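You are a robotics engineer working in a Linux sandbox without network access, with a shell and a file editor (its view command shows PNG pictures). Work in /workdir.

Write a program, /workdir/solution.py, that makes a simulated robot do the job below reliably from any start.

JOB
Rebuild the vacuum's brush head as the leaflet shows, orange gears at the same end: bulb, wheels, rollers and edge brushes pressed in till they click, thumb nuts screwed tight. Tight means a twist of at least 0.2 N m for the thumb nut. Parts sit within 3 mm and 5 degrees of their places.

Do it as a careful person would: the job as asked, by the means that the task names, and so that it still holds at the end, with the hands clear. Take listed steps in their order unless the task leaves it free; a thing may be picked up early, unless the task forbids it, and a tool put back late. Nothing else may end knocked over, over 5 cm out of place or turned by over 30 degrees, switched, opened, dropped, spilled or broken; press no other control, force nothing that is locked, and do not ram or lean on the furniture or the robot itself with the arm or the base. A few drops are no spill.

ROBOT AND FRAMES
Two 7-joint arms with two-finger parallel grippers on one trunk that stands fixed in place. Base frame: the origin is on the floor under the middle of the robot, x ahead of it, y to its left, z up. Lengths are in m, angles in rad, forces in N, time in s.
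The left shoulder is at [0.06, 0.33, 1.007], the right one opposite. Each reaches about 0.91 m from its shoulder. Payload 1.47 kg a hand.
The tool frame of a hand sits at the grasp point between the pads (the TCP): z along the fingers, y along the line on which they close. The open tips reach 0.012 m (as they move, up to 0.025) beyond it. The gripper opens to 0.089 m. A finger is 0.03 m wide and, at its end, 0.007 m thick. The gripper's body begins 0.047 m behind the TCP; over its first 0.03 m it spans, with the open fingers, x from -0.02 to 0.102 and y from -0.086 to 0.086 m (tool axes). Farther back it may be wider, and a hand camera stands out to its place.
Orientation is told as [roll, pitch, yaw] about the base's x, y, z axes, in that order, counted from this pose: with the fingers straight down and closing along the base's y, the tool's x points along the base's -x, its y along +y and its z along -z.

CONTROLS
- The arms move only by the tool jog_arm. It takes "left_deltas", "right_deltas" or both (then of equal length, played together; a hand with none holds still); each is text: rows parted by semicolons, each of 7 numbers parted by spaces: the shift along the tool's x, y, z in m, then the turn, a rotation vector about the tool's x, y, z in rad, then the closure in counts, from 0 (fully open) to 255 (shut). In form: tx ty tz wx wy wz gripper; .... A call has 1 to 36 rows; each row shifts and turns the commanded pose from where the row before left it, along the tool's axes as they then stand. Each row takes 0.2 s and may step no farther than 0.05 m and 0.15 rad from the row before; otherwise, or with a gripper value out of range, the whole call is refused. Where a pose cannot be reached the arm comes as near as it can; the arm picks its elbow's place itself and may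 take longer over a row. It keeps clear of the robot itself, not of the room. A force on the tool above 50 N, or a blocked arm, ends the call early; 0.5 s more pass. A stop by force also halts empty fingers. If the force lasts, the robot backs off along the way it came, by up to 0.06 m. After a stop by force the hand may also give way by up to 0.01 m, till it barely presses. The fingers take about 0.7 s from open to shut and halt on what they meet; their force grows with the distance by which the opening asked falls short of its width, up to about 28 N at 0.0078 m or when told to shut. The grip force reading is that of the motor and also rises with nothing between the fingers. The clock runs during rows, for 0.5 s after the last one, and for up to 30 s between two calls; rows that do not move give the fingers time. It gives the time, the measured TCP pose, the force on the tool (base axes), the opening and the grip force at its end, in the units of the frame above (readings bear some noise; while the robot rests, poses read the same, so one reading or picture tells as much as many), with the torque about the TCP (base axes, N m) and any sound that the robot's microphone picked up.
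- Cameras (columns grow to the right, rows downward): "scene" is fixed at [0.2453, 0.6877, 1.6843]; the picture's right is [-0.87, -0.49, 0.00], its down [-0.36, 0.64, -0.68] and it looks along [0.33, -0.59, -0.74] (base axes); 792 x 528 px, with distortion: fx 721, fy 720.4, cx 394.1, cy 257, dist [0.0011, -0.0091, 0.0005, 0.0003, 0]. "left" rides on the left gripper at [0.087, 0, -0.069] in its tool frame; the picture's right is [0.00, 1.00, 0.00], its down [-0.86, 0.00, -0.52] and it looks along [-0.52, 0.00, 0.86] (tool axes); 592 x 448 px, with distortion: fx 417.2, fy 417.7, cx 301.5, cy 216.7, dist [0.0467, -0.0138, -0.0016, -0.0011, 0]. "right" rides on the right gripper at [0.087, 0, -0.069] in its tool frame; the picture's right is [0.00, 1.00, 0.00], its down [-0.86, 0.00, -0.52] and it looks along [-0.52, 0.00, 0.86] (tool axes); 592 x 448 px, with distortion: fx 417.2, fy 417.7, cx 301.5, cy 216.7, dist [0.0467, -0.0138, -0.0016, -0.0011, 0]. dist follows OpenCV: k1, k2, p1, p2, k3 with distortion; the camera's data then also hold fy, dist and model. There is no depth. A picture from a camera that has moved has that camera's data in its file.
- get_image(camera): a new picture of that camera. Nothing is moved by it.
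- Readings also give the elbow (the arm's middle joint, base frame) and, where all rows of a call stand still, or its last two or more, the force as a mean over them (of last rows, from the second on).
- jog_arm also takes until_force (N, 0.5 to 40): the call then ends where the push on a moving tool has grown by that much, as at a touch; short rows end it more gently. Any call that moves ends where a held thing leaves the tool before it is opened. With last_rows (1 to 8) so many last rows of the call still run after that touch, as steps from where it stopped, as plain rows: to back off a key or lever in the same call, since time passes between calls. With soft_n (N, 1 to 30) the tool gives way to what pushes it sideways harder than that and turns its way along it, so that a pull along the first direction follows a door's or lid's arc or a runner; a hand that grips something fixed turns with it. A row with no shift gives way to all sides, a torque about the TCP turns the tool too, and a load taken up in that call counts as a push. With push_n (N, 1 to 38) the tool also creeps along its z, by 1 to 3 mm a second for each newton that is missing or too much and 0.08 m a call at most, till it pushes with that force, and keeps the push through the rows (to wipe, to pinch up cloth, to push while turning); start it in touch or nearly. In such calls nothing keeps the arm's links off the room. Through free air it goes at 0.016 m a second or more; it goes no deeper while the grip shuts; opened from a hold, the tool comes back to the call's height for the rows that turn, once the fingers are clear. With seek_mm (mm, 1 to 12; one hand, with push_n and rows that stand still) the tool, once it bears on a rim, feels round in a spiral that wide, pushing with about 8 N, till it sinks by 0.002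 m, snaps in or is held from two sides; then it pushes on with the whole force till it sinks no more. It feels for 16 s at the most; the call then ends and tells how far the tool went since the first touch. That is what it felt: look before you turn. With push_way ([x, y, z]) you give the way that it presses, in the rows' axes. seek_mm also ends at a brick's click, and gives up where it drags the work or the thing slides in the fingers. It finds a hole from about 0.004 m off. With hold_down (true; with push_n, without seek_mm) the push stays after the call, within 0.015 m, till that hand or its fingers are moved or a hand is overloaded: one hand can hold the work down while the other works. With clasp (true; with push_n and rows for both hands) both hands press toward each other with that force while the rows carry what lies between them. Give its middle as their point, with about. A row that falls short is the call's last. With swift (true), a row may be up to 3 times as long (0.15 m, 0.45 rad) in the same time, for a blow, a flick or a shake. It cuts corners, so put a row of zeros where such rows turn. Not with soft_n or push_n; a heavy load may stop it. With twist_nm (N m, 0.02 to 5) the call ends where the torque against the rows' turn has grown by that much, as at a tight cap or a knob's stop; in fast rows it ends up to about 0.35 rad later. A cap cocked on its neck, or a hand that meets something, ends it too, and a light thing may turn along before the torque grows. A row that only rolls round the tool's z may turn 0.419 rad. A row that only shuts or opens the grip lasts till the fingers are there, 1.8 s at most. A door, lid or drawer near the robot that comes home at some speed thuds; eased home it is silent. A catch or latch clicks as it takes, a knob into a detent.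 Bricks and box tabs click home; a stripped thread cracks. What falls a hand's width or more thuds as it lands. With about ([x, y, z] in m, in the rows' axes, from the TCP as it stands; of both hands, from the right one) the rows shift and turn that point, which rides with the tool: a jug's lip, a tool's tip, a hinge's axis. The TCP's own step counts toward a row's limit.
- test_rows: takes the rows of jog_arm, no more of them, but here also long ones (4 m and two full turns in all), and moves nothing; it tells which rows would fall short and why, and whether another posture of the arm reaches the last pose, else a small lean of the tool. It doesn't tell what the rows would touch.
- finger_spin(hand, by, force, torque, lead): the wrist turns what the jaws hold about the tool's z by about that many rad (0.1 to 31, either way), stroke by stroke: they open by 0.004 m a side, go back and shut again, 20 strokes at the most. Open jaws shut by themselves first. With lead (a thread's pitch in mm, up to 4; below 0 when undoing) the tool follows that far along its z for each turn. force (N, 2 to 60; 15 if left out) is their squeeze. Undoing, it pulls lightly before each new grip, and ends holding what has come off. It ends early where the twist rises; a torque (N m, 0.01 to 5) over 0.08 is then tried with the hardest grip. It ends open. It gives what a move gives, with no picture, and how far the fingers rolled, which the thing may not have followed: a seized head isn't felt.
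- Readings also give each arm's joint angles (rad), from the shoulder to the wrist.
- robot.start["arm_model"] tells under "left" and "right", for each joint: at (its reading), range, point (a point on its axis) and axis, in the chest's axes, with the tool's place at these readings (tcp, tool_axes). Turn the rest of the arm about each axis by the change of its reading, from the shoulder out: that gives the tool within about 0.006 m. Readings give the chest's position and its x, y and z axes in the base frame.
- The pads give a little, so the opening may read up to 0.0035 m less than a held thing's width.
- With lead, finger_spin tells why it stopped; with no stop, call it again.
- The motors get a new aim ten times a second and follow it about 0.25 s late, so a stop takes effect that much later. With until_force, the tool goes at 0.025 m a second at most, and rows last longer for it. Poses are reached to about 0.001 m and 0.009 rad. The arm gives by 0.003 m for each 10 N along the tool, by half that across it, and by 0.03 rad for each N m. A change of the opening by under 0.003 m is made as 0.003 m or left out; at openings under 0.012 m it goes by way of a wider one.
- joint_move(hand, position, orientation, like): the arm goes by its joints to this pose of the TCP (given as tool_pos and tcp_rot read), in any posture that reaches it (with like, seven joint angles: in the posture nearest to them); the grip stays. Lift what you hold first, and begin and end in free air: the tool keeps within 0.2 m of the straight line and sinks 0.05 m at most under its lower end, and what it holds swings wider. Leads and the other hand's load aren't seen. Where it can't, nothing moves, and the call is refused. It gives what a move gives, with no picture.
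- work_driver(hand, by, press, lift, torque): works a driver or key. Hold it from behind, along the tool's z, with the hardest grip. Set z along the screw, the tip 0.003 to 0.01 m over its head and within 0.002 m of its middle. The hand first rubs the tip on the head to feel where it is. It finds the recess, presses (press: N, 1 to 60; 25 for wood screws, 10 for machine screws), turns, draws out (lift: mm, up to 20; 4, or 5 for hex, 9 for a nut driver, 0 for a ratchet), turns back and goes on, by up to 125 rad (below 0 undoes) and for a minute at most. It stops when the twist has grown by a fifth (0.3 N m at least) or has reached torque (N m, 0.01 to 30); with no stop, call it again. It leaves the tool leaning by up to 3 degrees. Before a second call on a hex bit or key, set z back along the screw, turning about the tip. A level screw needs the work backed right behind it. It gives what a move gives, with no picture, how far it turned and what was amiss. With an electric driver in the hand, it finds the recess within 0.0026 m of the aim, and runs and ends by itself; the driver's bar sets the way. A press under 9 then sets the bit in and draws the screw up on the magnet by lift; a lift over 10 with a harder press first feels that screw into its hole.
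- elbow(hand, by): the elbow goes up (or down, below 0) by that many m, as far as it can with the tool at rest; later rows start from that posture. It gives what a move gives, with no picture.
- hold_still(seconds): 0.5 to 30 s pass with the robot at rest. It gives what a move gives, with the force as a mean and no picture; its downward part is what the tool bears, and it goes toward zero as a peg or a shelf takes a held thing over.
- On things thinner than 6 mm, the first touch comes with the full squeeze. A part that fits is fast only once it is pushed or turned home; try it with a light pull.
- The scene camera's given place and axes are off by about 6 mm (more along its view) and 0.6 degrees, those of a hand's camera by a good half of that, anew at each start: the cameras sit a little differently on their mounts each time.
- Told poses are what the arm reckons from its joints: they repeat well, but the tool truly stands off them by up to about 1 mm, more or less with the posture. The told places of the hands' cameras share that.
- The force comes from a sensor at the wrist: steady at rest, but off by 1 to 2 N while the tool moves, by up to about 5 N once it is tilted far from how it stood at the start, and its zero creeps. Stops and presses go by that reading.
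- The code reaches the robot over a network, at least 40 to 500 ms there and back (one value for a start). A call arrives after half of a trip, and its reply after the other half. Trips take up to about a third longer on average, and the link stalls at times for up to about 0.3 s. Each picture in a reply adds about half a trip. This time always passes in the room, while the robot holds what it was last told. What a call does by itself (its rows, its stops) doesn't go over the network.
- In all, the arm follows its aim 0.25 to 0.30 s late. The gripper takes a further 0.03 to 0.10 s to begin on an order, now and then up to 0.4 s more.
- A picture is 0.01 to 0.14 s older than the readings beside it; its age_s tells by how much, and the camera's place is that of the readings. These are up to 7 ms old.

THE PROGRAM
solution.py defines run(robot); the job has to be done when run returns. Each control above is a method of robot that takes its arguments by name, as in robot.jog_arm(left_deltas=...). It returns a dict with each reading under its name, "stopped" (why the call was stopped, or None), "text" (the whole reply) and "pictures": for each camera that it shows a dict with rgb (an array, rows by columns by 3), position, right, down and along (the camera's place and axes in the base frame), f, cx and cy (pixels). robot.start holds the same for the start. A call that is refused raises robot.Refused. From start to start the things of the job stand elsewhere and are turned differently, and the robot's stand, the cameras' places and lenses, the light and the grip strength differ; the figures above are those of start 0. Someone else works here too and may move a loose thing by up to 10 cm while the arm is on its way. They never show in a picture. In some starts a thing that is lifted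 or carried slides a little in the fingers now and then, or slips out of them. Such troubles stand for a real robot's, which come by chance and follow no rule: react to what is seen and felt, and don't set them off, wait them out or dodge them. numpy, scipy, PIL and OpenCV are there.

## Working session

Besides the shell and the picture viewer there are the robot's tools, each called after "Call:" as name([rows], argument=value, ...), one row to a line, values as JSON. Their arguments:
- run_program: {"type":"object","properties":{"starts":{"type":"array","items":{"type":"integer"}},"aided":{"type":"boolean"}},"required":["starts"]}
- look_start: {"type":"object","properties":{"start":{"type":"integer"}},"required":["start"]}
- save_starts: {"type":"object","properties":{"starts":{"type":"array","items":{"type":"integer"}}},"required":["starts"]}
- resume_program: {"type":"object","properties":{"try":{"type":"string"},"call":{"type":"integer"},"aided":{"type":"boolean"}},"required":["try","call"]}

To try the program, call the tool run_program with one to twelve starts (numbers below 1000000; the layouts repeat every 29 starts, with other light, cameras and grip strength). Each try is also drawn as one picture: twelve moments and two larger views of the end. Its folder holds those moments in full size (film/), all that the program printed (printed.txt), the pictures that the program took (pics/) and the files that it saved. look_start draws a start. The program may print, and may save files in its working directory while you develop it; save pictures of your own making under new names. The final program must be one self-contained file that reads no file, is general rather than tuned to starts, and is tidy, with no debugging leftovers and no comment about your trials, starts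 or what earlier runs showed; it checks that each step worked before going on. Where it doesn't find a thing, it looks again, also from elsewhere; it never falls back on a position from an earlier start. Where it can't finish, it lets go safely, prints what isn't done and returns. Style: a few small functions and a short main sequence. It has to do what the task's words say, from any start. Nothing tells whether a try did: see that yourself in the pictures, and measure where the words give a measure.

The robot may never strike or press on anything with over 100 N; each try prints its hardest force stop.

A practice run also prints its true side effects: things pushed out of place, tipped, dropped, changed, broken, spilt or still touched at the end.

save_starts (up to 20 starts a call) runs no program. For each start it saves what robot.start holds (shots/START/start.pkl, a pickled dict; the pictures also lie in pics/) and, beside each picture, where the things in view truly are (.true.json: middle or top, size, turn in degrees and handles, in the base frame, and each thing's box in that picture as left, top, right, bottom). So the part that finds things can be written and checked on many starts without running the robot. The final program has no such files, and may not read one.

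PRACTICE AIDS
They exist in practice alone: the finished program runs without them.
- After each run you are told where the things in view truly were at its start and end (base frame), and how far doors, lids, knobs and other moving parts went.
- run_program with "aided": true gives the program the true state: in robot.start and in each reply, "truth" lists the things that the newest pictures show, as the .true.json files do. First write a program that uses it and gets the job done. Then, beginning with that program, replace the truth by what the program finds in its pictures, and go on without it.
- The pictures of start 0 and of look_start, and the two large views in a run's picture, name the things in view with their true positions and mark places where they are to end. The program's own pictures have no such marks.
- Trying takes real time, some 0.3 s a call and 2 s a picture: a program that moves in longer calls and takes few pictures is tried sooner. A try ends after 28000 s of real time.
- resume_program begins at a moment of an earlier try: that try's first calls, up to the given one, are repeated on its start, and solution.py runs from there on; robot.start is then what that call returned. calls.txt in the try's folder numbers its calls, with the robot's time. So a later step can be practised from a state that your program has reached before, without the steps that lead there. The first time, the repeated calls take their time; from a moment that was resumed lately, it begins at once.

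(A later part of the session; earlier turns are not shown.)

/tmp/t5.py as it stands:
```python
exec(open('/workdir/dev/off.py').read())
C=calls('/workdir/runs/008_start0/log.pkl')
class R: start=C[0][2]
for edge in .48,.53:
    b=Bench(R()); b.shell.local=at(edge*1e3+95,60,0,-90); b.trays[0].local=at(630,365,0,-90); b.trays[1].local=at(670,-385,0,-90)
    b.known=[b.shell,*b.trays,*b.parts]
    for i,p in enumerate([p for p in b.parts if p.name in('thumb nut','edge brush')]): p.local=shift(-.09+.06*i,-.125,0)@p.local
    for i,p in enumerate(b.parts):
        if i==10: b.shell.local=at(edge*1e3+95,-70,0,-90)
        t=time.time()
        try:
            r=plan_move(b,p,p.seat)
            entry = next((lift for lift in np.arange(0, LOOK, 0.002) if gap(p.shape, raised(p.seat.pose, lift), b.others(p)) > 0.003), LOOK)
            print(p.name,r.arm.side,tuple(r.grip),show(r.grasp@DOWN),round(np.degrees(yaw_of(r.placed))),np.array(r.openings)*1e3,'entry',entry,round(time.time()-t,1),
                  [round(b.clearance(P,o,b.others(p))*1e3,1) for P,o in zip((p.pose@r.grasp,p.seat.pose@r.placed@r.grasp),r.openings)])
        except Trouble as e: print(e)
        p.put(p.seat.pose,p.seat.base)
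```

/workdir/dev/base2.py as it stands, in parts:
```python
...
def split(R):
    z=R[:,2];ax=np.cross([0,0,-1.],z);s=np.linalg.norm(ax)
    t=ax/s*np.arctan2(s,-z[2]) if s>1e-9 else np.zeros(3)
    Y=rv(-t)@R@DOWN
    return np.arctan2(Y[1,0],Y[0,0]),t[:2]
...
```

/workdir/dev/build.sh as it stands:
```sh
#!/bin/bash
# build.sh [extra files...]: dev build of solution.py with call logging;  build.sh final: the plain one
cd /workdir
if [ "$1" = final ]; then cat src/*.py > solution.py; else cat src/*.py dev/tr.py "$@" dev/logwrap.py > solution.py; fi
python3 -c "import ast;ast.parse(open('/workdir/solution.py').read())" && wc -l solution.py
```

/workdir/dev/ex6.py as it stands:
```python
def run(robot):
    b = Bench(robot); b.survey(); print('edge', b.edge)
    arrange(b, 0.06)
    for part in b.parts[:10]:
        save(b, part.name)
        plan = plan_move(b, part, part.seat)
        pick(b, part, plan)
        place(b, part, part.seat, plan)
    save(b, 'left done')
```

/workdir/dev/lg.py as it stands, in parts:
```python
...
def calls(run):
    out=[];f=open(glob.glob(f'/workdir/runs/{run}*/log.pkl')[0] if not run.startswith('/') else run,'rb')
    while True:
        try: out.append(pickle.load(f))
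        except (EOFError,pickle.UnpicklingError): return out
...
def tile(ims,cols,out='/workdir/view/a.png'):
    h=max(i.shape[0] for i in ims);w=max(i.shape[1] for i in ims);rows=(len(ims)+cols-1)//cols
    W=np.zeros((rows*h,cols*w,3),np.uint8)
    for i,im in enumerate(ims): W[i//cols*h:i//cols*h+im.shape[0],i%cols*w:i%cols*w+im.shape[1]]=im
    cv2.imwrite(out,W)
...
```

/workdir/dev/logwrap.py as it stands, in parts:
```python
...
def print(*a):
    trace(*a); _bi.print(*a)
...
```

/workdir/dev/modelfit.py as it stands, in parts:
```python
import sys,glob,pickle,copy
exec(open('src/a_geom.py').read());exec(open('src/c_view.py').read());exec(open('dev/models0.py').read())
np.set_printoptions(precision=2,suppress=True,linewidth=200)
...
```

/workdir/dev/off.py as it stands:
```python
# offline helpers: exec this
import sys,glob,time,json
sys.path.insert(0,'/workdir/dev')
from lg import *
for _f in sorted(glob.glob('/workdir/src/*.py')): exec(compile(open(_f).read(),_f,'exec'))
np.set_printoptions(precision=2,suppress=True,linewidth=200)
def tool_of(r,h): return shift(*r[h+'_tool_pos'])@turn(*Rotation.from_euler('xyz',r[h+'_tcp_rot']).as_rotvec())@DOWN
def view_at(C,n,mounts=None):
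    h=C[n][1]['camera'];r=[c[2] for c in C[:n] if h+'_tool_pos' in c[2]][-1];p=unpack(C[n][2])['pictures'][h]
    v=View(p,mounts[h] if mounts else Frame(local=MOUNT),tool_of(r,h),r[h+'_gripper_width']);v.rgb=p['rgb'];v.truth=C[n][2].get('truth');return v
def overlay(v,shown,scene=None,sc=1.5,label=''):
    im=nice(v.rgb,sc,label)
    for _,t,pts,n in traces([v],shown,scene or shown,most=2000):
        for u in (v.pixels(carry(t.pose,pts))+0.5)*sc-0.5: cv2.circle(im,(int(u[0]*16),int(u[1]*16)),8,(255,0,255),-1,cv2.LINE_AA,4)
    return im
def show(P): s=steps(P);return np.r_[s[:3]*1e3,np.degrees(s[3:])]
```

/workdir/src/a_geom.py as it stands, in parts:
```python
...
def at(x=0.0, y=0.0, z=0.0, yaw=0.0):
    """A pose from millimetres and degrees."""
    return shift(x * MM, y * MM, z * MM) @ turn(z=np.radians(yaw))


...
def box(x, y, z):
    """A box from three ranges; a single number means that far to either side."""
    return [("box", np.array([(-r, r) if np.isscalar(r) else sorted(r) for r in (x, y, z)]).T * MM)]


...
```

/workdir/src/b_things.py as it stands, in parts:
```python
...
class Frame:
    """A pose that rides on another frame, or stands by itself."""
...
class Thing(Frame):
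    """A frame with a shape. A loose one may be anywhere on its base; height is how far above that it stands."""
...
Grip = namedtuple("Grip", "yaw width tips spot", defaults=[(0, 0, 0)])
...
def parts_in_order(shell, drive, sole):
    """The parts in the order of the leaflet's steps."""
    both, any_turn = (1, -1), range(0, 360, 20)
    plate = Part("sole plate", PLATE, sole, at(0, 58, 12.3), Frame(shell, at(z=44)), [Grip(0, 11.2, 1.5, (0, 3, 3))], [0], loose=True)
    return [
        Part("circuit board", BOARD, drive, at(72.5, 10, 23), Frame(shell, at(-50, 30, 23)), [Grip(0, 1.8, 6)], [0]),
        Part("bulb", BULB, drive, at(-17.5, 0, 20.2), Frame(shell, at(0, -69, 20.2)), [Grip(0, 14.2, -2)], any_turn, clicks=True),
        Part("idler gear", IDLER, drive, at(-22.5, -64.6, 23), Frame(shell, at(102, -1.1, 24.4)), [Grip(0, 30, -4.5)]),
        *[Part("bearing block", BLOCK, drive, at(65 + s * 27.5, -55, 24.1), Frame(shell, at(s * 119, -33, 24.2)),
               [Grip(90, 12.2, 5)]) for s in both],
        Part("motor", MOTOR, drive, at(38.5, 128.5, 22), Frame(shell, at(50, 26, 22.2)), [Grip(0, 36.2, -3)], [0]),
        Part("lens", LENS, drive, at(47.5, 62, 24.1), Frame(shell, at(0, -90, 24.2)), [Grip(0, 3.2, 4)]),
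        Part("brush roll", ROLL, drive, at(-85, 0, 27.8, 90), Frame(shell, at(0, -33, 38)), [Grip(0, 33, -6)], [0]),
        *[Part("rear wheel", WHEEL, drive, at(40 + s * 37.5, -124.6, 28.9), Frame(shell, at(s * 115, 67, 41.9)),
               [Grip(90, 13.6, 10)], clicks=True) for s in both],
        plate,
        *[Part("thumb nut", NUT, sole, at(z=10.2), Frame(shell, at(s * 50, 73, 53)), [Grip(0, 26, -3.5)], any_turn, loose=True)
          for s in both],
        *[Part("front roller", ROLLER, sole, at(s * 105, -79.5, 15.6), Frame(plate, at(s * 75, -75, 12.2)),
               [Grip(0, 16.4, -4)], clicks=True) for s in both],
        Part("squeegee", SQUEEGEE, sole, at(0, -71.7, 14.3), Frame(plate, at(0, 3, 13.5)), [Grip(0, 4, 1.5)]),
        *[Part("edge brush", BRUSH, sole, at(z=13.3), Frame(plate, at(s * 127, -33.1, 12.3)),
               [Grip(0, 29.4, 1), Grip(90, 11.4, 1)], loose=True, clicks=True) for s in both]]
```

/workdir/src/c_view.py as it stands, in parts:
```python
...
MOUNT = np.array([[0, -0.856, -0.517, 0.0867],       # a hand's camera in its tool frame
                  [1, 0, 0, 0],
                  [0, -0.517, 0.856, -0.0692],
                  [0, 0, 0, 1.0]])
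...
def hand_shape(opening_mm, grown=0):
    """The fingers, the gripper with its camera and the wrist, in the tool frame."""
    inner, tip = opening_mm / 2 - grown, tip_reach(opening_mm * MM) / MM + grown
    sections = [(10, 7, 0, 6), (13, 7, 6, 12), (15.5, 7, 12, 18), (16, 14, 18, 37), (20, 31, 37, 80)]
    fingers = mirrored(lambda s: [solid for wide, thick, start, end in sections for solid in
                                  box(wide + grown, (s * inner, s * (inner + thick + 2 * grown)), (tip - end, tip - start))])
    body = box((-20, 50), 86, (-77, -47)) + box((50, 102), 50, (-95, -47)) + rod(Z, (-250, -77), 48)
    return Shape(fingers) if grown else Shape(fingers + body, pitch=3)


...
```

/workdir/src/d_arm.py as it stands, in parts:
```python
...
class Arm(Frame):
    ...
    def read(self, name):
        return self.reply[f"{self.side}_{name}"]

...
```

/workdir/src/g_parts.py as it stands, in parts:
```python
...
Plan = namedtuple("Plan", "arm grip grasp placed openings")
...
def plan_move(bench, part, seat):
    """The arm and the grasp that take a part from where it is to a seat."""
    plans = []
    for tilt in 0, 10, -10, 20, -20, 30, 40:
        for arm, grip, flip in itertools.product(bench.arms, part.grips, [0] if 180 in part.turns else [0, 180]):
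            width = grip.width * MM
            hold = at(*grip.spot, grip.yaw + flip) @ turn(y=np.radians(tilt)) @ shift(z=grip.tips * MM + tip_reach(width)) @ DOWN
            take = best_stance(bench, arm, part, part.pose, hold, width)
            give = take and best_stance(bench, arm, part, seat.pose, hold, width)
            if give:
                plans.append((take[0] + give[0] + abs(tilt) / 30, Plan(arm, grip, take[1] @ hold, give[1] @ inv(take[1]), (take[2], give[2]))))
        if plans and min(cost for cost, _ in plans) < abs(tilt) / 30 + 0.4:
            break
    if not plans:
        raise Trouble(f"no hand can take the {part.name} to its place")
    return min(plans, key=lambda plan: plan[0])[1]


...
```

```bash
cd /workdir && cat > /tmp/t6.py <<'E'
exec(open('/workdir/dev/off.py').read())
C=calls('/workdir/runs/009_start0/log.pkl')
ims=[]
for n in [n for n in range(1,len(C)) if C[n][0]=='get_image']:
    v=view_at(C,n,{'right':Frame(local=MOUNT@at(.3,1.4,-2))});r=C[n-1][2]
    t=Thing('h',box(1,1,1),None,tool_of(r,'left'));t.shape=hand_shape(round(r['left_gripper_width']*1e3))
    ims.append(overlay(v,[t],sc=2)[0:700,150:850])
tile(ims,3)
E
python3 /tmp/t6.py
```

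```text
(no output)
```

View /workdir/view/a.png

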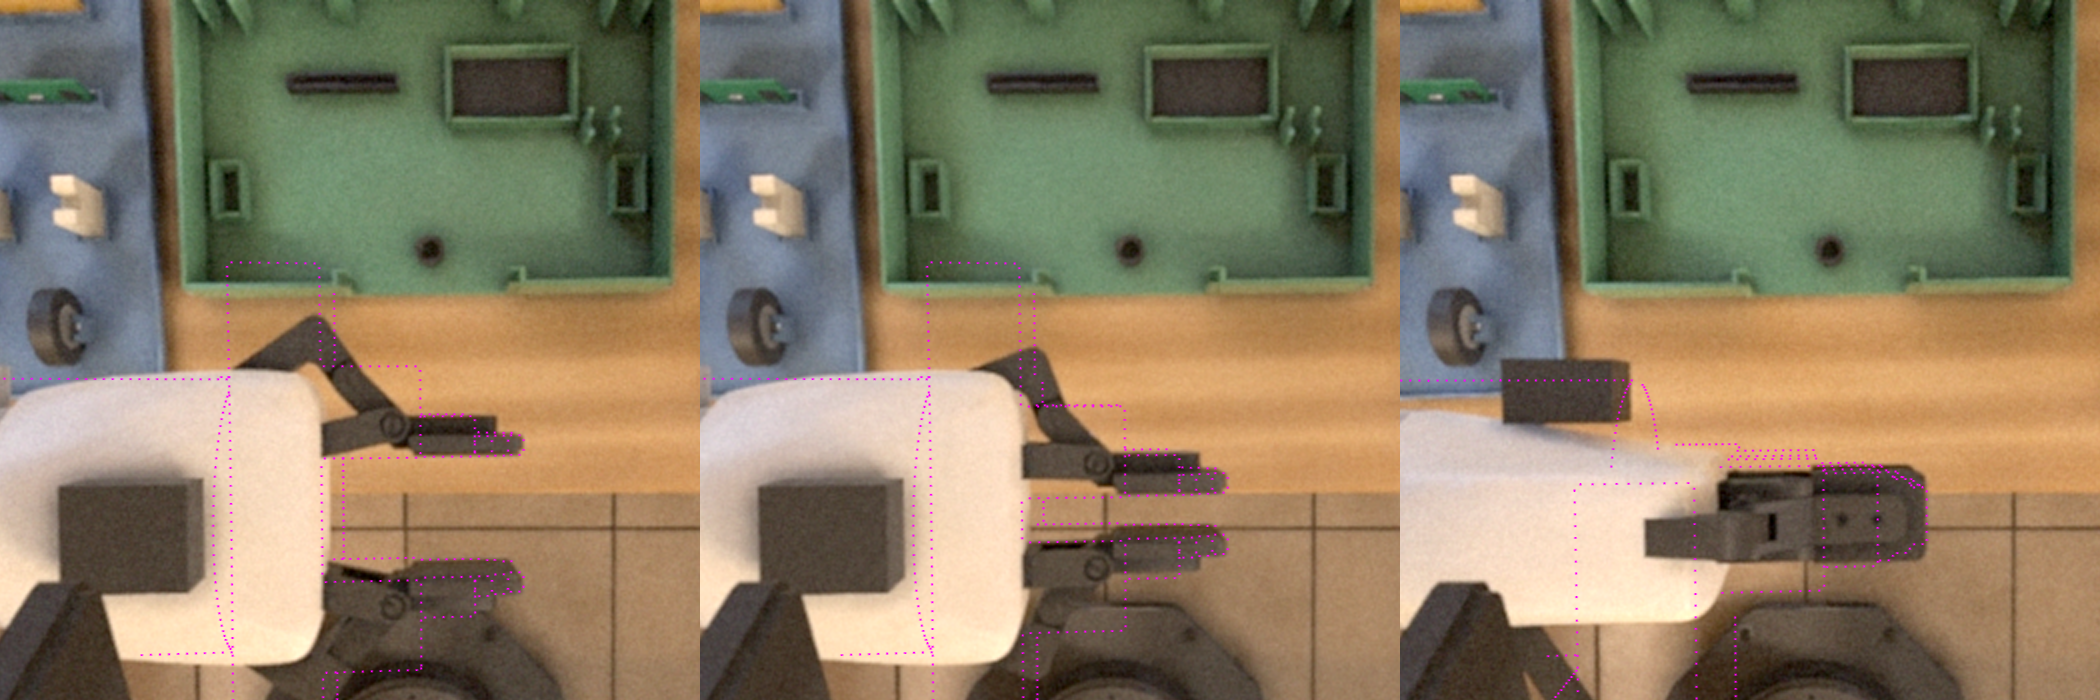

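```bash
cd /workdir && python3 - <<'E'
p='src/c_view.py';s=open(p).read()
s=s.replace("sections = [(10, 7, 0, 6), (13, 7, 6, 12), (15.5, 7, 12, 18), (16, 14, 18, 37), (20, 31, 37, 80)]",
"sections = [(10, 7, 0, 3), (13, 7, 3, 6), (15.5, 7, 6, 38), (12, 14, 9.5, 38), (16, 17, 38, 80), (9, 30, 50, 58), (9, 50, 58, 80)]")
open(p,'w').write(s)
p='src/b_things.py';s=open(p).read()
s=s.replace("[Grip(0, 36.2, -3)]","[Grip(0, 36.2, -2.5)]")
s=s.replace("[Grip(0, 3.2, 4)]","[Grip(0, 3.2, 4, (22, 0, 0))]")
open(p,'w').write(s)
E
python3 /tmp/t5.py | sed 's/np.float64//g' | head -18
```

```text
circuit board left (0, 1.8, 6, (0, 0, 0)) [  0.     0.    30.99   0.     0.   180.  ] 0 [9.8 9.8] entry 0.014 0.4 [(16.7), (14.1)]
bulb left (0, 14.2, -2, (0, 0, 0)) [  0.     0.    22.93   0.     0.   -80.  ] -40 [22.2 22.2] entry 0.014 1.9 [(7.3), (5.2)]
idler gear left (0, 30, -4.5, (0, 0, 0)) [ 3.44  0.   19.5   0.   10.    0.  ] 180 [38. 38.] entry 0.026000000000000002 1.1 [(6.6), (1.6)]
no hand can take the bearing block to its place
no hand can take the bearing block to its place
motor left (0, 36.2, -2.5, (0, 0, 0)) [  0.     0.    21.43   0.     0.   180.  ] 0 [44.2 44.2] entry 0.018000000000000002 0.4 [(7.9), (2.5)]
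lens left (0, 3.2, 4, (22, 0, 0)) [-22.     0.    28.98   0.     0.   180.  ] 0 [11.2 11.2] entry 0.044 0.3 [(15.8), (4.8)]
brush roll left (0, 33, -6, (0, 0, 0)) [  0.     0.    18.12   0.     0.   180.  ] 0 [41. 38.] entry 0.012 0.2 [(15.0), (3.3)]
rear wheel left (90, 13.6, 10, (0, 0, 0)) [  0.     0.    34.93  -0.    -0.   -90.  ] 0 [21.6 21.6] entry 0.032 0.2 [(6.5), (3.8)]
rear wheel left (90, 13.6, 10, (0, 0, 0)) [  0.     0.    34.93  -0.    -0.   -90.  ] 0 [21.6 21.6] entry 0.032 0.2 [(6.5), (3.8)]
sole plate right (0, 11.2, 1.5, (0, 3, 3)) [ 0.    3.   29.44  0.    0.    0.  ] 0 [19.2 19.2] entry 0.018000000000000002 0.4 [(12.8), (6.0)]
thumb nut right (0, 26, -3.5, (0, 0, 0)) [  0.     0.    21.04   0.     0.   -80.  ] 0 [34. 34.] entry 0.016 1.1 [(3.2), (3.0)]
thumb nut right (0, 26, -3.5, (0, 0, 0)) [   0.      0.     21.04   -0.     -0.   -100.  ] 40 [34. 34.] entry 0.016 1.2 [(3.2), (3.0)]
front roller right (0, 16.4, -4, (0, 0, 0)) [  0.     0.    20.92   0.     0.   180.  ] -180 [24.4 24.4] entry 0.016 0.3 [(5.1), (5.5)]
front roller right (0, 16.4, -4, (0, 0, 0)) [ 0.    0.   20.92  0.    0.    0.  ] 0 [24.4 24.4] entry 0.016 0.3 [(6.5), (5.5)]
squeegee right (0, 4, 1.5, (0, 0, 0)) [  0.     0.    26.48   0.     0.   180.  ] -180 [12. 12.] entry 0.014 0.4 [(3.7), (2.1)]
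edge brush right (90, 11.4, 1, (0, 0, 0)) [  0.     0.    25.94  -0.    -0.   -90.  ] 0 [19.4 19.4] entry 0.014 0.4 [(10.3), (1.1)]
edge brush right (0, 29.4, 1, (0, 0, 0)) [  0.     0.    25.34   0.     0.   180.  ] -180 [37.4 37.4] entry 0.014 0.4 [(9.2), (1.6)]
```

```bash
cd /workdir && python3 - <<'E'
p='src/b_things.py';s=open(p).read()
s=s.replace("[Grip(90, 12.2, 5)]) for s in both]","[Grip(0, 26.2, 3), Grip(0, 26.2, 11)]) for s in both]")
s=s.replace("[Grip(0, 30, -4.5)]","[Grip(0, 30, -2.3)]")
open(p,'w').write(s)
p='src/g_parts.py';s=open(p).read()
s=s.replace("plans.append((take[0] + give[0] + abs(tilt) / 30, Plan(","plans.append((take[0] + give[0] + abs(tilt) / 20 + 0.3 * part.grips.index(grip), Plan(").replace("< abs(tilt) / 30 + 0.4","< abs(tilt) / 20 + 0.5")
open(p,'w').write(s)
E
python3 /tmp/t5.py | sed 's/np.float64//g' | head -6; dev/build.sh dev/ex6.py
```

```text
circuit board left (0, 1.8, 6, (0, 0, 0)) [  0.     0.    30.99   0.     0.   180.  ] 0 [9.8 9.8] entry 0.014 0.2 [(16.7), (14.1)]
bulb left (0, 14.2, -2, (0, 0, 0)) [  0.     0.    22.93   0.     0.   -80.  ] -40 [22.2 22.2] entry 0.014 1.1 [(7.3), (5.2)]
idler gear left (0, 30, -2.3, (0, 0, 0)) [ 0.  0. 22.  0.  0.  0.] 180 [38. 38.] entry 0.026000000000000002 0.3 [(7.9), (2.6)]
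bearing block left (0, 26.2, 11, (0, 0, 0)) [  0.     0.    35.53   0.     0.   180.  ] 0 [34.2 31.2] entry 0.02 0.5 [(19.4), (1.8)]
bearing block left (0, 26.2, 3, (0, 0, 0)) [  0.     0.    27.53   0.     0.   180.  ] 0 [34.2 34.2] entry 0.02 0.3 [(15.2), (2.5)]
motor left (0, 36.2, -2.5, (0, 0, 0)) [  0.     0.    21.43   0.     0.   180.  ] 0 [44.2 44.2] entry 0.018000000000000002 0.3 [(7.9), (2.5)]
1033 solution.py
```

Call:
run_program(starts=[0,3], aided=true)

```text
start 0: the program crashed; ended at 222 s after 98 calls; force stops 0; side effects: none; picture: runs/010_start0/film.png
truly, at the start (base frame, m): brush head shell middle [0.698, -0.045, 0.78], turned -89.0 degrees; brush roll middle [0.7, 0.337, 0.778], turned 2.0 degrees; brush motor middle [0.833, 0.208, 0.772], turned -88.0 degrees; idler gear middle [0.638, 0.273, 0.773], turned -88.0 degrees; circuit board middle [0.716, 0.18, 0.773], turned -88.0 degrees; headlamp lens middle [0.767, 0.207, 0.774], turned -88.0 degrees; sole plate middle [0.748, -0.38, 0.771], turned -90.0 degrees; squeegee strip middle [0.618, -0.38, 0.764], turned -90.0 degrees; bearing block middle [0.649, 0.213, 0.774], turned -88.0 degrees; bearing block middle [0.651, 0.158, 0.774], turned -88.0 degrees; headlamp bulb middle [0.702, 0.27, 0.77], turned -88.0 degrees; rear wheel middle [0.579, 0.246, 0.779], turned -88.0 degrees; front roller middle [0.61, -0.275, 0.766], turned -90.0 degrees; edge brush middle [0.544, -0.304, 0.76], turned 98.0 degrees; thumb nut middle [0.574, -0.354, 0.76], turned -24.0 degrees; rear wheel middle [0.581, 0.171, 0.779], turned -88.0 degrees
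truly, at the end (base frame, m): brush head shell middle [0.58, 0.058, 0.78], turned -89.0 degrees; brush roll middle [0.63, 0.448, 0.778], turned 0.0 degrees; brush motor middle [0.757, 0.314, 0.772], turned -90.0 degrees; idler gear middle [0.564, 0.386, 0.773], turned -90.0 degrees; circuit board middle [0.609, 0.108, 0.773], turned -89.0 degrees; headlamp lens middle [0.691, 0.316, 0.774], turned -90.0 degrees; sole plate middle [0.732, -0.385, 0.771], turned -90.0 degrees; squeegee strip middle [0.602, -0.385, 0.764], turned -90.0 degrees; headlamp bulb middle [0.511, 0.057, 0.77], turned -130.0 degrees; rear wheel middle [0.504, 0.362, 0.779], turned -90.0 degrees; front roller middle [0.595, -0.28, 0.766], turned -90.0 degrees; edge brush middle [0.528, -0.309, 0.76], turned 97.0 degrees; thumb nut middle [0.558, -0.359, 0.76], turned -25.0 degrees; rear wheel middle [0.504, 0.287, 0.779], turned -90.0 degrees; front roller middle [0.594, -0.49, 0.766], turned -90.0 degrees; edge brush middle [0.543, -0.48, 0.763], turned 0.0 degrees
edge 0.48197804997384475
Traceback (most recent call last):
  File "solution.py", line 1033, in run
    _START[0] = robot.start; _run(_Log(robot))
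                             ~~~~^^^^^^^^^^^^^
  File "solution.py", line 994, in run
    pick(b, part, plan)
    ~~~~^^^^^^^^^^^^^^^
  File "solution.py", line 912, in pick
    arm.travel(raised(part.pose @ plan.grasp, LOOK), opening=0.06)
    ~~~~~~~~~~^^^^^^^^^^^^^^^^^^^^^^^^^^^^^^^^^^^^^^^^^^^^^^^^^^^^
  File "solution.py", line 600, in travel
    raise Trouble(f"the {self.side} arm was stopped on its way: {self.reply['stopped']}")
<run_path>.Trouble: the left arm was stopped on its way: None

start 3: the program ran to its end; ended at 552 s after 222 calls; force stops 0; side effects: none; picture: runs/010_start3/film.png
truly, at the start (base frame, m): brush head shell middle [0.741, 0.117, 0.78], turned -6.0 degrees; brush roll middle [0.75, 0.518, 0.778], turned 0.0 degrees; brush motor middle [0.879, 0.385, 0.772], turned -90.0 degrees; idler gear middle [0.686, 0.456, 0.773], turned -90.0 degrees; circuit board middle [0.761, 0.361, 0.773], turned -90.0 degrees; headlamp lens middle [0.813, 0.386, 0.774], turned -90.0 degrees; sole plate middle [0.798, -0.23, 0.771], turned -90.0 degrees; squeegee strip middle [0.668, -0.23, 0.764], turned -90.0 degrees; bearing block middle [0.696, 0.396, 0.774], turned -90.0 degrees; bearing block middle [0.696, 0.341, 0.774], turned -90.0 degrees; headlamp bulb middle [0.751, 0.451, 0.77], turned -90.0 degrees; rear wheel middle [0.626, 0.43, 0.779], turned -90.0 degrees; front roller middle [0.66, -0.125, 0.766], turned -90.0 degrees; edge brush middle [0.627, -0.135, 0.76], turned 159.0 degrees; thumb nut middle [0.615, -0.2, 0.76], turned -90.0 degrees; rear wheel middle [0.626, 0.355, 0.779], turned -90.0 degrees
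truly, at the end (base frame, m): brush head shell middle [0.63, 0.061, 0.78], turned -90.0 degrees; brush roll middle [0.596, 0.063, 0.789], turned -90.0 degrees; brush motor middle [0.655, 0.0, 0.776], turned -90.0 degrees; idler gear middle [0.628, -0.041, 0.778], turned 90.0 degrees; circuit board middle [0.622, 0.15, 0.757], turned -134.0 degrees; headlamp lens middle [0.54, 0.062, 0.774], turned 90.0 degrees; sole plate middle [0.728, -0.382, 0.771], turned -90.0 degrees; squeegee strip middle [0.598, -0.383, 0.764], turned -90.0 degrees; bearing block middle [0.597, 0.18, 0.774], turned 90.0 degrees; bearing block middle [0.596, -0.058, 0.774], turned 90.0 degrees; headlamp bulb middle [0.561, 0.061, 0.771], turned -130.0 degrees; rear wheel middle [0.697, 0.176, 0.793], turned -90.0 degrees; rear wheel middle [0.696, -0.054, 0.793], turned -90.0 degrees; front roller middle [0.591, -0.487, 0.766], turned -90.0 degrees; edge brush middle [0.535, -0.462, 0.76], turned -64.0 degrees; brush head drive tray middle [0.626, 0.43, 0.767], turned -91.0 degrees
edge 0.531376531903352
```

```bash
cd /workdir && grep "calibrate" runs/010_start0/trace.txt | cut -c1-200; sed -n '/--- state/,$p' runs/010_start0/trace.txt | cut -c1-330
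```

```text
    calibrate (np.True_, [1.5, 1.7, -1.9, 0.1, -0.3, 0.3], [698.6, -44.7, 0.4, 0.0, -0.0, -89.8])
    calibrate (np.True_, [4.4, -3.5, -0.4, 0.1, -0.1, 1.0], [698.5, -45.3, 0.4, 0.0, -0.0, -89.8])
--- state 65 circuit board
    plan_move === circuit board left (0, 1.8, 6, (0, 0, 0)) grasp [0.0, 0.0, 31.0, 0.0, 0.0, 180.0] open (0.0098, 0.0098)
  #66 t151 jog_a L  [637.3, 288.3, 131.0] [0.1, 0.0, 89.3] F [0.6, 0.1, 0.4] T [-0.03, 0.07, 0.0] w60.4 f0   
  #67 pic left  real 477
    match drive tray span 0.012 -> 0.63 [629.6, 363.4, -0.2, -0.1, 0.1, -90.9]
    check circuit board 0.70 local [72.5, 10.0, 23.0, -0.5, -0.1, 0.3] true circuit board [-0.4, 0.3, 0.2] yaw -90.0 tilt 0
  #68 t154 jog_a L  [638.0, 288.5, 99.0] [0.5, 0.2, 89.4] F [0.2, 0.2, 0.1] T [-0.03, 0.03, 0.0] w9.2 f0   
  #69 t156 jog_a L {'until_force': 5} [637.5, 289.0, 54.0] [0.5, 0.2, 89.4] F [0.3, 0.0, 0.0] T [-0.01, 0.05, 0.01] w9.2 f0   
  #70 t158 jog_a L  [637.8, 289.0, 54.3] [0.5, 0.2, 89.4] F [0.3, 0.2, 0.0] T [-0.03, 0.05, 0.0] w5.9 f27   
  #71 t159 jog_a L  [638.3, 289.6, 84.1] [0.5, 0.2, 89.4] F [0.2, 0.4, -0.2] T [-0.05, 0.03, 0.0] w5.9 f28   
  #72 t162 jog_a L  [607.0, 106.7, 129.7] [-0.2, 0.1, 89.8] F [0.3, 0.2, 0.0] T [-0.05, 0.04, 0.0] w5.9 f27   
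  #73 pic left  real 520
    match shell span 0.012 -> 0.70 [575.9, 59.9, 0.3, 0.0, 0.0, -90.2]
  #74 t164 jog_a L  [606.2, 107.6, 70.9] [1.6, 0.0, 89.8] F [0.3, 0.3, 0.0] T [-0.05, 0.04, 0.0] w5.9 f27   
  #75 t166 jog_a L {'until_force': 5} [607.2, 107.3, 54.4] [1.6, 0.0, 89.8] F [0.5, 0.2, 0.2] T [-0.03, 0.05, 0.01] w5.9 f28  row 10 (left hand): FORCE; the commanded pose now lies on the row's li 
  #76 t168 jog_a L  [607.2, 107.3, 54.4] [1.6, 0.0, 89.8] F [0.3, 0.1, 0.0] T [-0.02, 0.04, 0.01] w9.9 f0   
  #77 t169 jog_a L  [607.4, 107.7, 129.5] [1.6, 0.0, 89.8] F [0.4, 0.2, 0.5] T [-0.02, 0.05, 0.01] w9.9 f0   
  #78 t170 jog_a L  [607.5, 107.5, 129.7] [1.6, 0.0, 89.8] F [0.3, 0.1, -0.1] T [-0.03, 0.03, 0.01] w59.7 f0   
  #79 pic left  real 557
    match shell span 0.012 -> 0.65 [575.3, 59.8, 0.0, 0.0, -0.0, -90.5]
    check circuit board 0.72 local [-50.1, 29.8, 23.0, -0.4, 0.2, -0.1] true circuit board [0.4, -0.6, -0.1] yaw -90.0 tilt 0
--- state 79 bulb
    plan_move === bulb left (0, 14.2, -2, (0, 0, 0)) grasp [0.0, 0.0, 22.9, 0.0, 0.0, -80.0] open (0.022199999999999998, 0.022199999999999998)
  #80 t176 jog_a L  [631.3, 381.6, 118.1] [0.3, 0.0, -170.9] F [0.2, 0.0, 0.2] T [0.0, 0.03, 0.01] w59.7 f0   
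  #81 pic left  real 580
    match drive tray span 0.012 -> 0.67 [629.0, 363.5, 0.2, -0.0, -0.0, -90.7]
    check bulb 0.71 local [-17.4, -0.1, 20.2, 0.3, -0.0, 0.0] true headlamp bulb [-0.1, 0.1, -0.4] yaw -90.0 tilt 0
  #82 t178 jog_a L  [630.1, 381.0, 87.3] [0.1, 0.5, -171.1] F [0.2, 0.1, 0.0] T [-0.03, 0.03, 0.0] w22.4 f0   
  #83 t181 jog_a L {'until_force': 5} [629.8, 380.6, 42.1] [0.1, 0.4, -171.1] F [0.5, 0.2, -0.1] T [-0.04, 0.08, -0.01] w22.4 f0   
  #84 t182 jog_a L  [629.9, 380.7, 42.1] [0.1, 0.4, -171.1] F [0.4, 0.1, -0.1] T [-0.02, 0.07, -0.01] w13.5 f28   
  #85 t183 jog_a L  [630.5, 380.8, 71.8] [0.1, 0.4, -171.0] F [0.4, 0.3, -0.2] T [-0.05, 0.05, 0.0] w13.5 f28   
  #86 t186 jog_a L  [506.8, 60.2, 115.9] [0.0, 0.2, 149.6] F [0.4, 0.2, -0.2] T [-0.03, 0.07, 0.0] w13.5 f28   
  #87 pic left  real 616
    match shell span 0.012 -> 0.66 [576.8, 58.6, 0.5, -0.0, 0.0, -90.3]
  #88 t188 jog_a L  [508.6, 58.7, 57.4] [0.4, 1.0, 149.4] F [0.3, 0.0, 0.1] T [-0.01, 0.04, 0.01] w13.5 f28   
  #89 t189 jog_a L {'until_force': 5} [508.8, 58.7, 50.4] [0.4, 1.1, 149.4] F [0.3, 0.0, -0.2] T [0.0, 0.05, 0.0] w13.5 f28  row 6 (left hand): FORCE; the commanded pose now lies on the row's lin 
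  #90 t207 jog_a L {'push_n': 10, 'seek_mm': 4} [509.7, 58.6, 43.2] [0.1, 1.3, 148.4] F [0.5, 1.2, 6.3] T [0.01, 0.03, 0.0] w13.5 f27   [('the left tool went since the first touch', [-0.0001, 0.0001, 0.0])]
  #91 t209 jog_a L {'until_force': 12} [509.6, 58.4, 43.0] [-0.1, 1.6, 149.3] F [-3.1, 4.3, 15.7] T [0.11, 0.18, 0.0] w13.5 f28   
  #92 t210 jog_a L {'until_force': 12} [510.8, 57.4, 41.9] [-0.1, 1.8, 149.3] F [-4.3, 4.2, 23.9] T [0.1, 0.18, -0.01] w13.5 f28   [('heard', 'snap')]
  #93 t212 jog_a L {'until_force': 12} [511.9, 56.4, 41.4] [-0.1, 2.2, 149.3] F [-5.3, 5.0, 27.9] T [0.06, 0.14, 0.0] w13.5 f28   
  #94 t214 jog_a L  [511.4, 56.7, 41.5] [-0.1, 2.3, 149.3] F [0.2, 0.3, 0.2] T [-0.04, 0.02, 0.0] w22.4 f0   
  #95 t216 jog_a L  [507.7, 58.2, 98.2] [0.2, 1.2, 149.3] F [0.2, 0.5, 0.1] T [-0.09, 0.03, 0.0] w22.4 f0   
  #96 t217 jog_a L  [506.5, 57.7, 98.4] [0.2, 1.2, 149.2] F [0.3, 0.2, 0.1] T [-0.04, 0.04, 0.0] w60.4 f0   
  #97 pic left  real 776
    match shell span 0.012 -> 0.69 [579.9, 57.4, 0.2, 0.0, -0.0, -89.7]
    check bulb 0.75 local [0.0, -69.0, 20.2, 0.3, -0.0, -40.0] true headlamp bulb [0.1, 0.0, -0.4] yaw -130.0 tilt 0
--- state 97 idler gear
    plan_move === idler gear left (0, 30, -2.3, (0, 0, 0)) grasp [0.0, 0.0, 22.0, 0.0, 0.0, 0.0] open (0.038, 0.038)
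  #98 t222 jog_a L  [562.5, 386.1, 108.7] [0.2, -0.1, -90.7] F [0.3, 0.5, 0.5] T [-0.09, 0.01, 0.0] w60.4 f0   
```

```bash
cd /workdir && python3 - <<'E'
import sys;sys.path.insert(0,'dev')
from lg import *
C=calls('/workdir/runs/010_start0/log.pkl')
print(C[89][2]['stopped']); print([l for l in C[90][2]['text'].split('\n') if not l.startswith(('left_','right_','chest'))]);print([l for l in C[92][2]['text'].split('\n') if not l.startswith(('left_','right_','chest'))])
E
sed -n '/--- state/,$p' runs/010_start3/trace.txt | grep -v "pic left" | sed 's/; the commanded.*li//; s/ jog_a L//; s/T \[[^]]*\]//' | cut -c1-200 | head -120
```

```text
stopped in row 6 (left hand): the force on the tool changed by as much as was asked; the commanded pose now lies on the row's line, as far along as the tool got
['t: 207.2', "left joints allow a turn about the tool's z of: [3.665, -3.665]", 'the left tool went since the first touch: [-0.0001, 0.0001, 0.0]']
['t: 210.4', "left joints allow a turn about the tool's z of: [3.665, -3.665]", 'heard: snap']
--- state 66 circuit board
    plan_move === circuit board left (0, 1.8, 6, (0, 0, 0)) grasp [0.0, 0.0, 31.0, 0.0, 0.0, 180.0] open (0.0098, 0.0098)
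  #67 t160  [639.6, 360.8, 129.0] [0.2, 0.0, 89.8] F [0.2, 0.0, 0.8]  w60.1 f0 q3 0.74  
    match drive tray span 0.012 -> 0.63 [630.7, 433.3, 0.2, -0.0, 0.1, -90.3]
    check circuit board 0.80 local [72.3, 9.8, 23.0, -0.4, -0.1, 0.1] true circuit board [-0.1, -0.9, -0.2] yaw -90.0 tilt 0
  #69 t163  [640.0, 360.7, 98.2] [0.6, 0.2, 89.9] F [0.1, 0.5, 0.4]  w8.7 f0 q3 0.71  
  #70 t166 {'until_force': 5} [639.8, 360.5, 53.4] [0.7, 0.2, 89.9] F [0.0, 0.4, 0.4]  w8.7 f0 q3 0.67  
  #71 t167  [639.9, 360.6, 53.7] [0.6, 0.2, 89.9] F [0.1, 0.5, 0.7]  w1.9 f24 q3 0.67  
  #72 t168  [639.9, 360.8, 83.9] [0.7, 0.2, 89.9] F [0.0, 0.5, 0.2]  w1.9 f24 q3 0.69  
  #73 t171  [655.5, 110.3, 128.1] [0.1, 0.0, 90.7] F [0.1, 0.6, 0.2]  w1.9 f25 q3 0.70  
    match shell span 0.012 -> 0.71 [626.5, 60.4, 0.6, -0.0, 0.0, -89.8]
  #75 t172  [656.0, 109.5, 69.9] [0.1, -0.3, 90.1] F [-0.1, 0.5, 0.2]  w1.9 f24 q3 0.66  
  #76 t175 {'until_force': 5} [656.4, 109.6, 53.9] [0.1, -0.3, 90.1] F [0.1, 0.5, 0.9]  w1.9 f25 q3 0.67 row 10 (left hand): FORCE 
  #77 t177  [656.3, 109.7, 53.8] [0.1, -0.4, 90.1] F [0.1, 0.5, 0.1]  w9.6 f0 q3 0.67  
  #78 t178  [655.1, 108.9, 128.9] [0.1, -0.3, 90.0] F [-0.1, 0.6, 0.1]  w9.9 f0 q3 0.71  
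  #79 t179  [655.4, 109.1, 129.2] [0.1, -0.3, 90.1] F [0.0, 0.4, 0.5]  w59.5 f0 q3 0.71  
    match shell span 0.012 -> 0.41 [624.5, 58.3, -0.1, 0.0, -0.0, -90.0]
    match shell span 0.130 -> 0.47 [624.5, 60.3, 0.1, 0.0, -0.0, -90.0]
    check circuit board 0.44 local [-50.1, 29.7, 23.0, 0.7, -0.1, 0.2] true circuit board [-39.0, 38.4, -16.6] yaw -134.0 tilt 90
--- state 80 bulb
    plan_move === bulb left (0, 14.2, -2, (0, 0, 0)) grasp [0.0, 0.0, 22.9, 0.0, 0.0, -80.0] open (0.022199999999999998, 0.022199999999999998)
  #81 t187  [631.7, 451.6, 119.7] [-0.1, -0.2, -170.4] F [0.1, 0.4, 0.3]  w59.5 f0   
    match drive tray span 0.012 -> 0.67 [630.2, 433.2, 0.3, -0.0, -0.0, -90.2]
    check bulb 0.76 local [-17.5, -0.1, 20.2, 0.2, -0.0, -0.0] true headlamp bulb [-0.2, 0.3, -0.5] yaw -90.0 tilt 0
  #83 t190  [629.9, 451.3, 88.9] [0.3, 0.1, -170.4] F [0.1, 0.5, 0.2]  w22.9 f0   
  #84 t192 {'until_force': 5} [630.1, 451.2, 44.3] [0.3, 0.2, -170.4] F [0.0, 0.6, 0.3]  w22.9 f0   
  #85 t194  [630.0, 451.3, 44.3] [0.3, 0.2, -170.4] F [0.2, 0.7, 0.3]  w13.6 f28   
  #86 t195  [630.0, 451.7, 74.0] [0.3, 0.2, -170.3] F [0.2, 0.6, 0.3]  w13.6 f28   
  #87 t198  [556.2, 60.6, 119.9] [-0.1, -0.1, 150.2] F [0.1, 0.5, 0.2]  w13.6 f28 q3 0.63  
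    match shell span 0.012 -> 0.49 [623.3, 60.2, 0.6, -0.0, 0.0, -89.8]
  #89 t200  [553.2, 60.9, 60.8] [0.2, 1.0, 150.2] F [0.2, 0.5, 0.4]  w13.6 f28 q3 0.61  
  #90 t202 {'until_force': 5} [553.2, 60.3, 54.4] [0.2, 0.9, 150.2] F [-0.2, 0.4, 1.1]  w13.6 f28 q3 0.60 row 6 (left hand): FORCEn 
  #91 t205 {'push_n': 10, 'seek_mm': 4} [554.0, 59.6, 45.6] [0.1, 1.2, 150.2] F [-0.1, 0.5, 0.6]  w13.6 f28 q3 0.59 row 1 (left hand): it sank and bears again, or is held from two sides; [('the left t
  #92 t207 {'until_force': 12} [554.6, 59.3, 45.5] [0.1, 1.3, 150.2] F [-3.5, 2.7, 9.9]  w13.6 f28 q3 0.58  
  #93 t208 {'until_force': 12} [555.7, 58.3, 45.6] [0.0, 1.5, 150.2] F [-4.8, 4.1, 17.6]  w13.6 f28 q3 0.58  
  #94 t210 {'until_force': 12} [557.4, 57.3, 45.2] [0.0, 1.8, 150.1] F [-6.6, 4.6, 24.9]  w13.6 f28 q3 0.58  
  #95 t212  [557.7, 57.6, 44.3] [0.0, 1.8, 150.2] F [0.1, 0.6, 0.4]  w22.9 f0 q3 0.58  
  #96 t213  [554.8, 60.0, 104.8] [0.1, 1.1, 150.2] F [0.2, 1.0, 0.4]  w22.9 f0 q3 0.63  
  #97 t214  [554.5, 59.3, 105.5] [0.1, 1.2, 150.1] F [0.1, 0.6, 0.4]  w59.5 f0 q3 0.63  
    match shell span 0.012 -> 0.55 [626.1, 58.8, 0.0, -0.0, 0.0, -89.4]
    check bulb 0.75 local [0.0, -68.9, 20.2, 0.4, -0.1, -40.0] true headlamp bulb [0.8, -1.1, 0.8] yaw -130.0 tilt 0
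--- state 98 idler gear
    plan_move === idler gear left (0, 30, -2.3, (0, 0, 0)) grasp [0.0, 0.0, 22.0, 0.0, 0.0, 0.0] open (0.038, 0.038)
  #99 t219  [566.7, 456.6, 119.6] [0.1, -0.2, -90.3] F [0.1, 0.8, 0.4]  w59.5 f0   
    match drive tray span 0.012 -> 0.65 [630.3, 434.1, 0.2, -0.0, 0.0, -90.3]
    check idler gear 0.46 local [-22.3, -65.0, 23.1, -0.0, -0.0, -0.1] true idler gear [-0.4, -0.8, -0.3] yaw -91.0 tilt 11
  #101 t222  [565.9, 456.8, 89.5] [0.1, -0.2, -90.3] F [0.1, 0.6, 0.5]  w37.5 f0   
  #102 t224 {'until_force': 5} [566.2, 456.5, 44.8] [0.1, -0.2, -90.3] F [0.0, 0.6, 0.5]  w37.5 f0   
  #103 t226  [565.8, 456.4, 44.5] [0.1, -0.3, -90.3] F [0.0, 0.5, 0.6]  w29.5 f28   
  #104 t227  [565.8, 456.5, 75.1] [0.1, -0.2, -90.3] F [0.0, 0.7, 0.3]  w29.5 f28   
  #105 t233  [626.6, -43.0, 120.7] [0.0, 0.0, 90.6] F [0.1, 0.8, 0.0]  w29.5 f28 q3 0.72  
    match shell span 0.012 -> 0.49 [627.0, 57.6, 0.4, -0.0, -0.0, -89.8]
  #107 t235  [627.7, -43.7, 74.3] [-0.2, 0.5, 90.3] F [0.1, 0.6, 0.7]  w29.5 f28 q3 0.70  
  #108 t239 {'until_force': 5} [627.3, -44.4, 49.9] [-0.1, 0.5, 90.2] F [0.3, 0.3, 0.8]  w29.5 f28 q3 0.68 row 15 (left hand): FORCE 
  #109 t256 {'push_n': 10, 'seek_mm': 4} [626.5, -45.5, 50.0] [-0.5, 0.5, 90.0] F [0.3, 0.4, 8.3]  w29.5 f28 q3 0.66  [('the left tool went since the first touch', [-0.0012, -0.0008, -0.0001])]
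  #110 t258  [626.3, -45.4, 49.9] [-0.5, 0.5, 90.0] F [0.0, 0.7, 0.4]  w37.5 f0 q3 0.66  
  #111 t259  [625.2, -43.8, 117.3] [0.0, 0.4, 90.1] F [0.1, 0.4, 0.1]  w37.5 f0 q3 0.68  
  #112 t260  [625.1, -43.9, 117.1] [0.0, 0.4, 90.1] F [-0.1, 0.4, 0.3]  w59.5 f0 q3 0.68  
    match shell span 0.012 -> 0.41 [626.8, 58.9, 0.1, -0.0, 0.0, -89.0]
    match shell span 0.130 -> 0.38 [626.9, 57.4, -0.2, 0.0, 0.0, -89.7]
    check idler gear 0.30 local [101.6, -1.4, 24.5, -0.2, 0.0, -179.9] true idler gear [0.0, -1.0, 3.0] yaw 90.0 tilt 11
--- state 113 bearing block
    plan_move === bearing block left (0, 26.2, 11, (0, 0, 0)) grasp [0.0, 0.0, 35.5, 0.0, 0.0, 0.0] open (0.0342, 0.031200000000000002)
  #114 t272  [572.3, 342.7, 128.0] [-0.2, 0.3, -90.3] F [-0.1, 0.4, 0.3]  w59.5 f0   
    match drive tray span 0.012 -> 0.59 [630.0, 433.7, 0.1, -0.0, 0.0, -90.2]
    check bearing block 0.70 local [92.8, -55.0, 24.1, -0.2, -0.0, -0.2] true bearing block [0.3, -0.1, -0.2] yaw -90.0 tilt 0
  #116 t273  [572.8, 341.9, 98.5] [-0.2, 0.3, -90.4] F [-0.2, 0.6, 0.5]  w33.5 f0   
  #117 t276 {'until_force': 5} [571.8, 341.4, 52.0] [-0.3, 0.3, -90.4] F [-0.2, 0.6, 0.3]  w33.5 f0   
  #118 t277  [573.0, 341.7, 53.2] [-0.1, 0.3, -90.3] F [1.9, 0.7, 1.5]  w26.4 f28   
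  #119 t279  [572.0, 341.1, 82.4] [-0.3, 0.3, -90.4] F [-0.2, 0.5, 0.0]  w26.4 f28   
  #120 t285  [592.3, -61.6, 121.7] [0.1, 0.0, 90.5] F [-0.1, 0.4, 0.1]  w26.4 f28 q3 0.68  
    match shell span 0.012 -> 0.36 [629.0, 59.4, -0.1, -0.0, -0.0, -90.0]
    match shell span 0.130 -> 0.28 [504.2, -74.3, 0.4, 0.0, -0.0, -89.7]
  #122 t291  [591.4, -61.6, 68.2] [-0.4, 1.0, 90.5] F [-0.6, 0.7, 2.3]  w26.4 f28 q3 0.68  
  #123 t292 {'until_force': 5} [591.6, -61.9, 68.1] [-0.4, 1.0, 90.5] F [-0.1, 0.4, 1.0]  w26.4 f28 q3 0.68 row 4 (left hand): FORCEn 
  #124 t300 {'push_n': 10, 'seek_mm': 4} [594.9, -60.2, 53.1] [-4.2, -0.3, 91.7] F [-1.0, 0.5, 1.3]  w26.4 f28 q3 0.63 row 1 (left hand): it sank and bears again, or is held from two sides; [('the lef
  #125 t301  [595.3, -60.1, 53.4] [-3.8, -0.1, 91.7] F [0.6, 0.3, 1.2]  w31.3 f0 q3 0.64  
  #126 t302  [595.2, -60.1, 127.8] [-3.7, -0.1, 91.7] F [-0.1, 0.6, 0.6]  w31.3 f0 q3 0.67  
  #127 t303  [595.2, -60.2, 127.9] [-3.7, -0.1, 91.7] F [-0.3, 0.5, 0.5]  w60.1 f0 q3 0.67  
    match shell span 0.012 -> 0.47 [631.1, 61.7, 0.4, 0.0, 0.0, -89.8]
    match shell span 0.130 -> 0.34 [630.4, 62.6, -0.0, 0.0, 0.0, -89.0]
    check bearing block -0.23 local [119.1, -33.0, 24.2, 0.2, 0.1, 179.9] true bearing block [3.6, 4.7, -0.7] yaw 91.0 tilt 0
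--- state 128 bearing block
    plan_move === bearing block left (0, 26.2, 3, (0, 0, 0)) grasp [0.0, 0.0, 27.5, 0.0, 0.0, 0.0] open (0.0342, 0.0342)
  #129 t316  [575.1, 396.7, 125.9] [-0.2, -0.2, -90.0] F [-0.2, 0.6, 0.3]  w60.1 f0   
    match drive tray span 0.012 -> 0.63 [628.3, 433.1, 0.5, -0.1, 0.1, -90.6]
    check bearing block 0.68 local [37.6, -54.8, 24.1, 0.0, -0.1, -0.0] true bearing block [-0.1, -0.1, -0.7] yaw -90.0 tilt 0
  #131 t318  [573.9, 396.3, 97.1] [-0.1, -0.2, -90.6] F [-0.1, 0.5, 0.6]  w34.1 f0   
  #132 t321 {'until_force': 5} [573.2, 396.3, 51.0] [-0.1, -0.2, -90.6] F [-0.2, 0.6, 0.5]  w34.1 f0   
  #133 t322  [573.1, 396.3, 51.1] [-0.1, -0.2, -90.6] F [-0.2, 0.5, 0.9]  w26.0 f28   
  #134 t323  [573.6, 396.2, 81.2] [-0.1, -0.2, -90.6] F [-0.2, 0.6, 0.2]  w26.0 f28   
  #135 t329  [594.5, 176.6, 125.4] [0.3, 0.4, 90.2] F [-0.1, 0.5, 0.6]  w26.0 f28 q3 0.65  
    match shell span 0.012 -> 0.21 [616.0, 62.0, 0.0, 0.0, -0.0, -90.5]
    match shell span 0.130 -> 0.21 [746.6, 174.3, -0.2, -0.0, -0.0, 2.6]
  #137 t336  [594.1, 175.3, 73.5] [0.2, 0.4, 90.3] F [0.0, 0.7, 0.9]  w26.0 f28 q3 0.60  
  #138 t338 {'until_force': 5} [594.2, 175.7, 67.0] [0.3, 0.4, 90.3] F [-0.1, 0.7, 1.0]  w26.0 f28 q3 0.59 row 6 (left hand): FORCEn 
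  #139 t344 {'push_n': 10, 'seek_mm': 4} [595.7, 179.2, 50.9] [-0.1, -0.2, 90.3] F [-0.4, 1.1, 1.3]  w26.0 f28 q3 0.57 row 1 (left hand): it sank and bears again, or is held from two sides; [('the lef
  #140 t345  [595.8, 179.2, 50.9] [0.0, -0.2, 90.3] F [-0.2, 0.7, 0.6]  w34.1 f0 q3 0.57  
  #141 t347  [595.6, 178.9, 126.0] [-0.1, -0.2, 90.3] F [0.1, 0.6, 0.5]  w34.1 f0 q3 0.63  
  #142 t348  [595.8, 179.0, 126.1] [-0.1, -0.2, 90.3] F [-0.1, 0.8, 0.5]  w60.1 f0 q3 0.63  
    match shell span 0.012 -> 0.46 [630.2, 61.6, -0.2, -0.0, 0.0, -89.1]
    match shell span 0.130 -> 0.13 [675.1, 169.9, 0.1, -0.0, 0.0, -1.2]
    check bearing block -0.07 local [-118.9, -32.8, 24.2, -0.0, 0.5, 179.8] true bearing block [1.3, 3.6, -0.5] yaw 90.0 tilt 0
--- state 143 motor
    plan_move === motor left (0, 36.2, -2.5, (0, 0, 0)) grasp [0.0, 0.0, 21.4, 0.0, 0.0, 180.0] open (0.0442, 0.0442)
  #144 t358  [756.7, 394.0, 118.2] [0.2, 0.0, 89.3] F [0.0, 0.3, 0.4]  w60.1 f0 q3 0.45  
    match drive tray span 0.012 -> 0.65 [628.6, 433.0, 0.4, 0.0, 0.0, -90.5]
    check motor 0.71 local [38.4, 128.5, 21.9, -0.0, -0.0, -0.1] true brush motor [0.2, -10.6, -0.3] yaw -90.0 tilt 11
  #146 t360  [756.5, 393.2, 88.1] [0.1, 0.0, 89.3] F [-0.1, 0.6, 0.7]  w44.0 f0 q3 0.44  
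  #147 t363 {'until_force': 5} [756.7, 393.7, 42.9] [0.1, 0.0, 89.3] F [-0.3, 0.5, 0.8]  w44.0 f0 q3 0.42  
  #148 t364  [756.8, 393.6, 43.2] [0.1, 0.0, 89.3] F [-0.1, 0.3, 0.9]  w35.3 f28 q3 0.43  
  #149 t365  [757.0, 393.1, 72.9] [0.1, 0.0, 89.3] F [-0.2, 0.6, -1.4]  w35.3 f28 q3 0.43  
  #150 t368  [653.5, 6.5, 120.0] [0.0, 0.1, 90.1] F [-0.2, 0.3, -1.2]  w35.3 f28 q3 0.51  
    match shell span 0.012 -> 0.59 [630.0, 60.6, 1.0, 0.0, 0.0, -89.5]
  #152 t370  [657.2, 10.9, 65.4] [-0.2, -0.6, 90.7] F [-0.3, 0.4, -0.7]  w35.3 f28 q3 0.48  
  #153 t374 {'until_force': 5} [656.9, 11.3, 47.4] [0.0, -0.6, 90.6] F [-0.3, 0.5, -0.7]  w35.3 f28 q3 0.47 row 12 (left hand): FORCE 
  #154 t391 {'push_n': 10, 'seek_mm': 4} [657.2, 11.8, 46.6] [-0.2, -0.4, 90.3] F [0.9, 1.2, 6.5]  w35.3 f28 q3 0.46  [('the left tool went since the first touch', [0.0002, 0.0007, -0.0006])]
  #155 t392  [657.5, 12.3, 46.5] [-0.1, -0.5, 90.3] F [0.0, 0.5, 0.8]  w45.0 f0 q3 0.46  
  #156 t394  [654.2, 11.4, 115.5] [0.1, -0.7, 90.5] F [-0.4, 0.4, 0.4]  w45.0 f0 q3 0.48  
  #157 t395  [655.1, 12.0, 116.3] [0.0, -0.7, 90.5] F [-0.3, 0.5, 0.7]  w60.1 f0 q3 0.48  
```

```bash
cd /workdir && python3 dev/lg.py 3 1 010_start0:67,73,79 010_start3:68,74,80,106,121,136
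```

```text
(no output)
```

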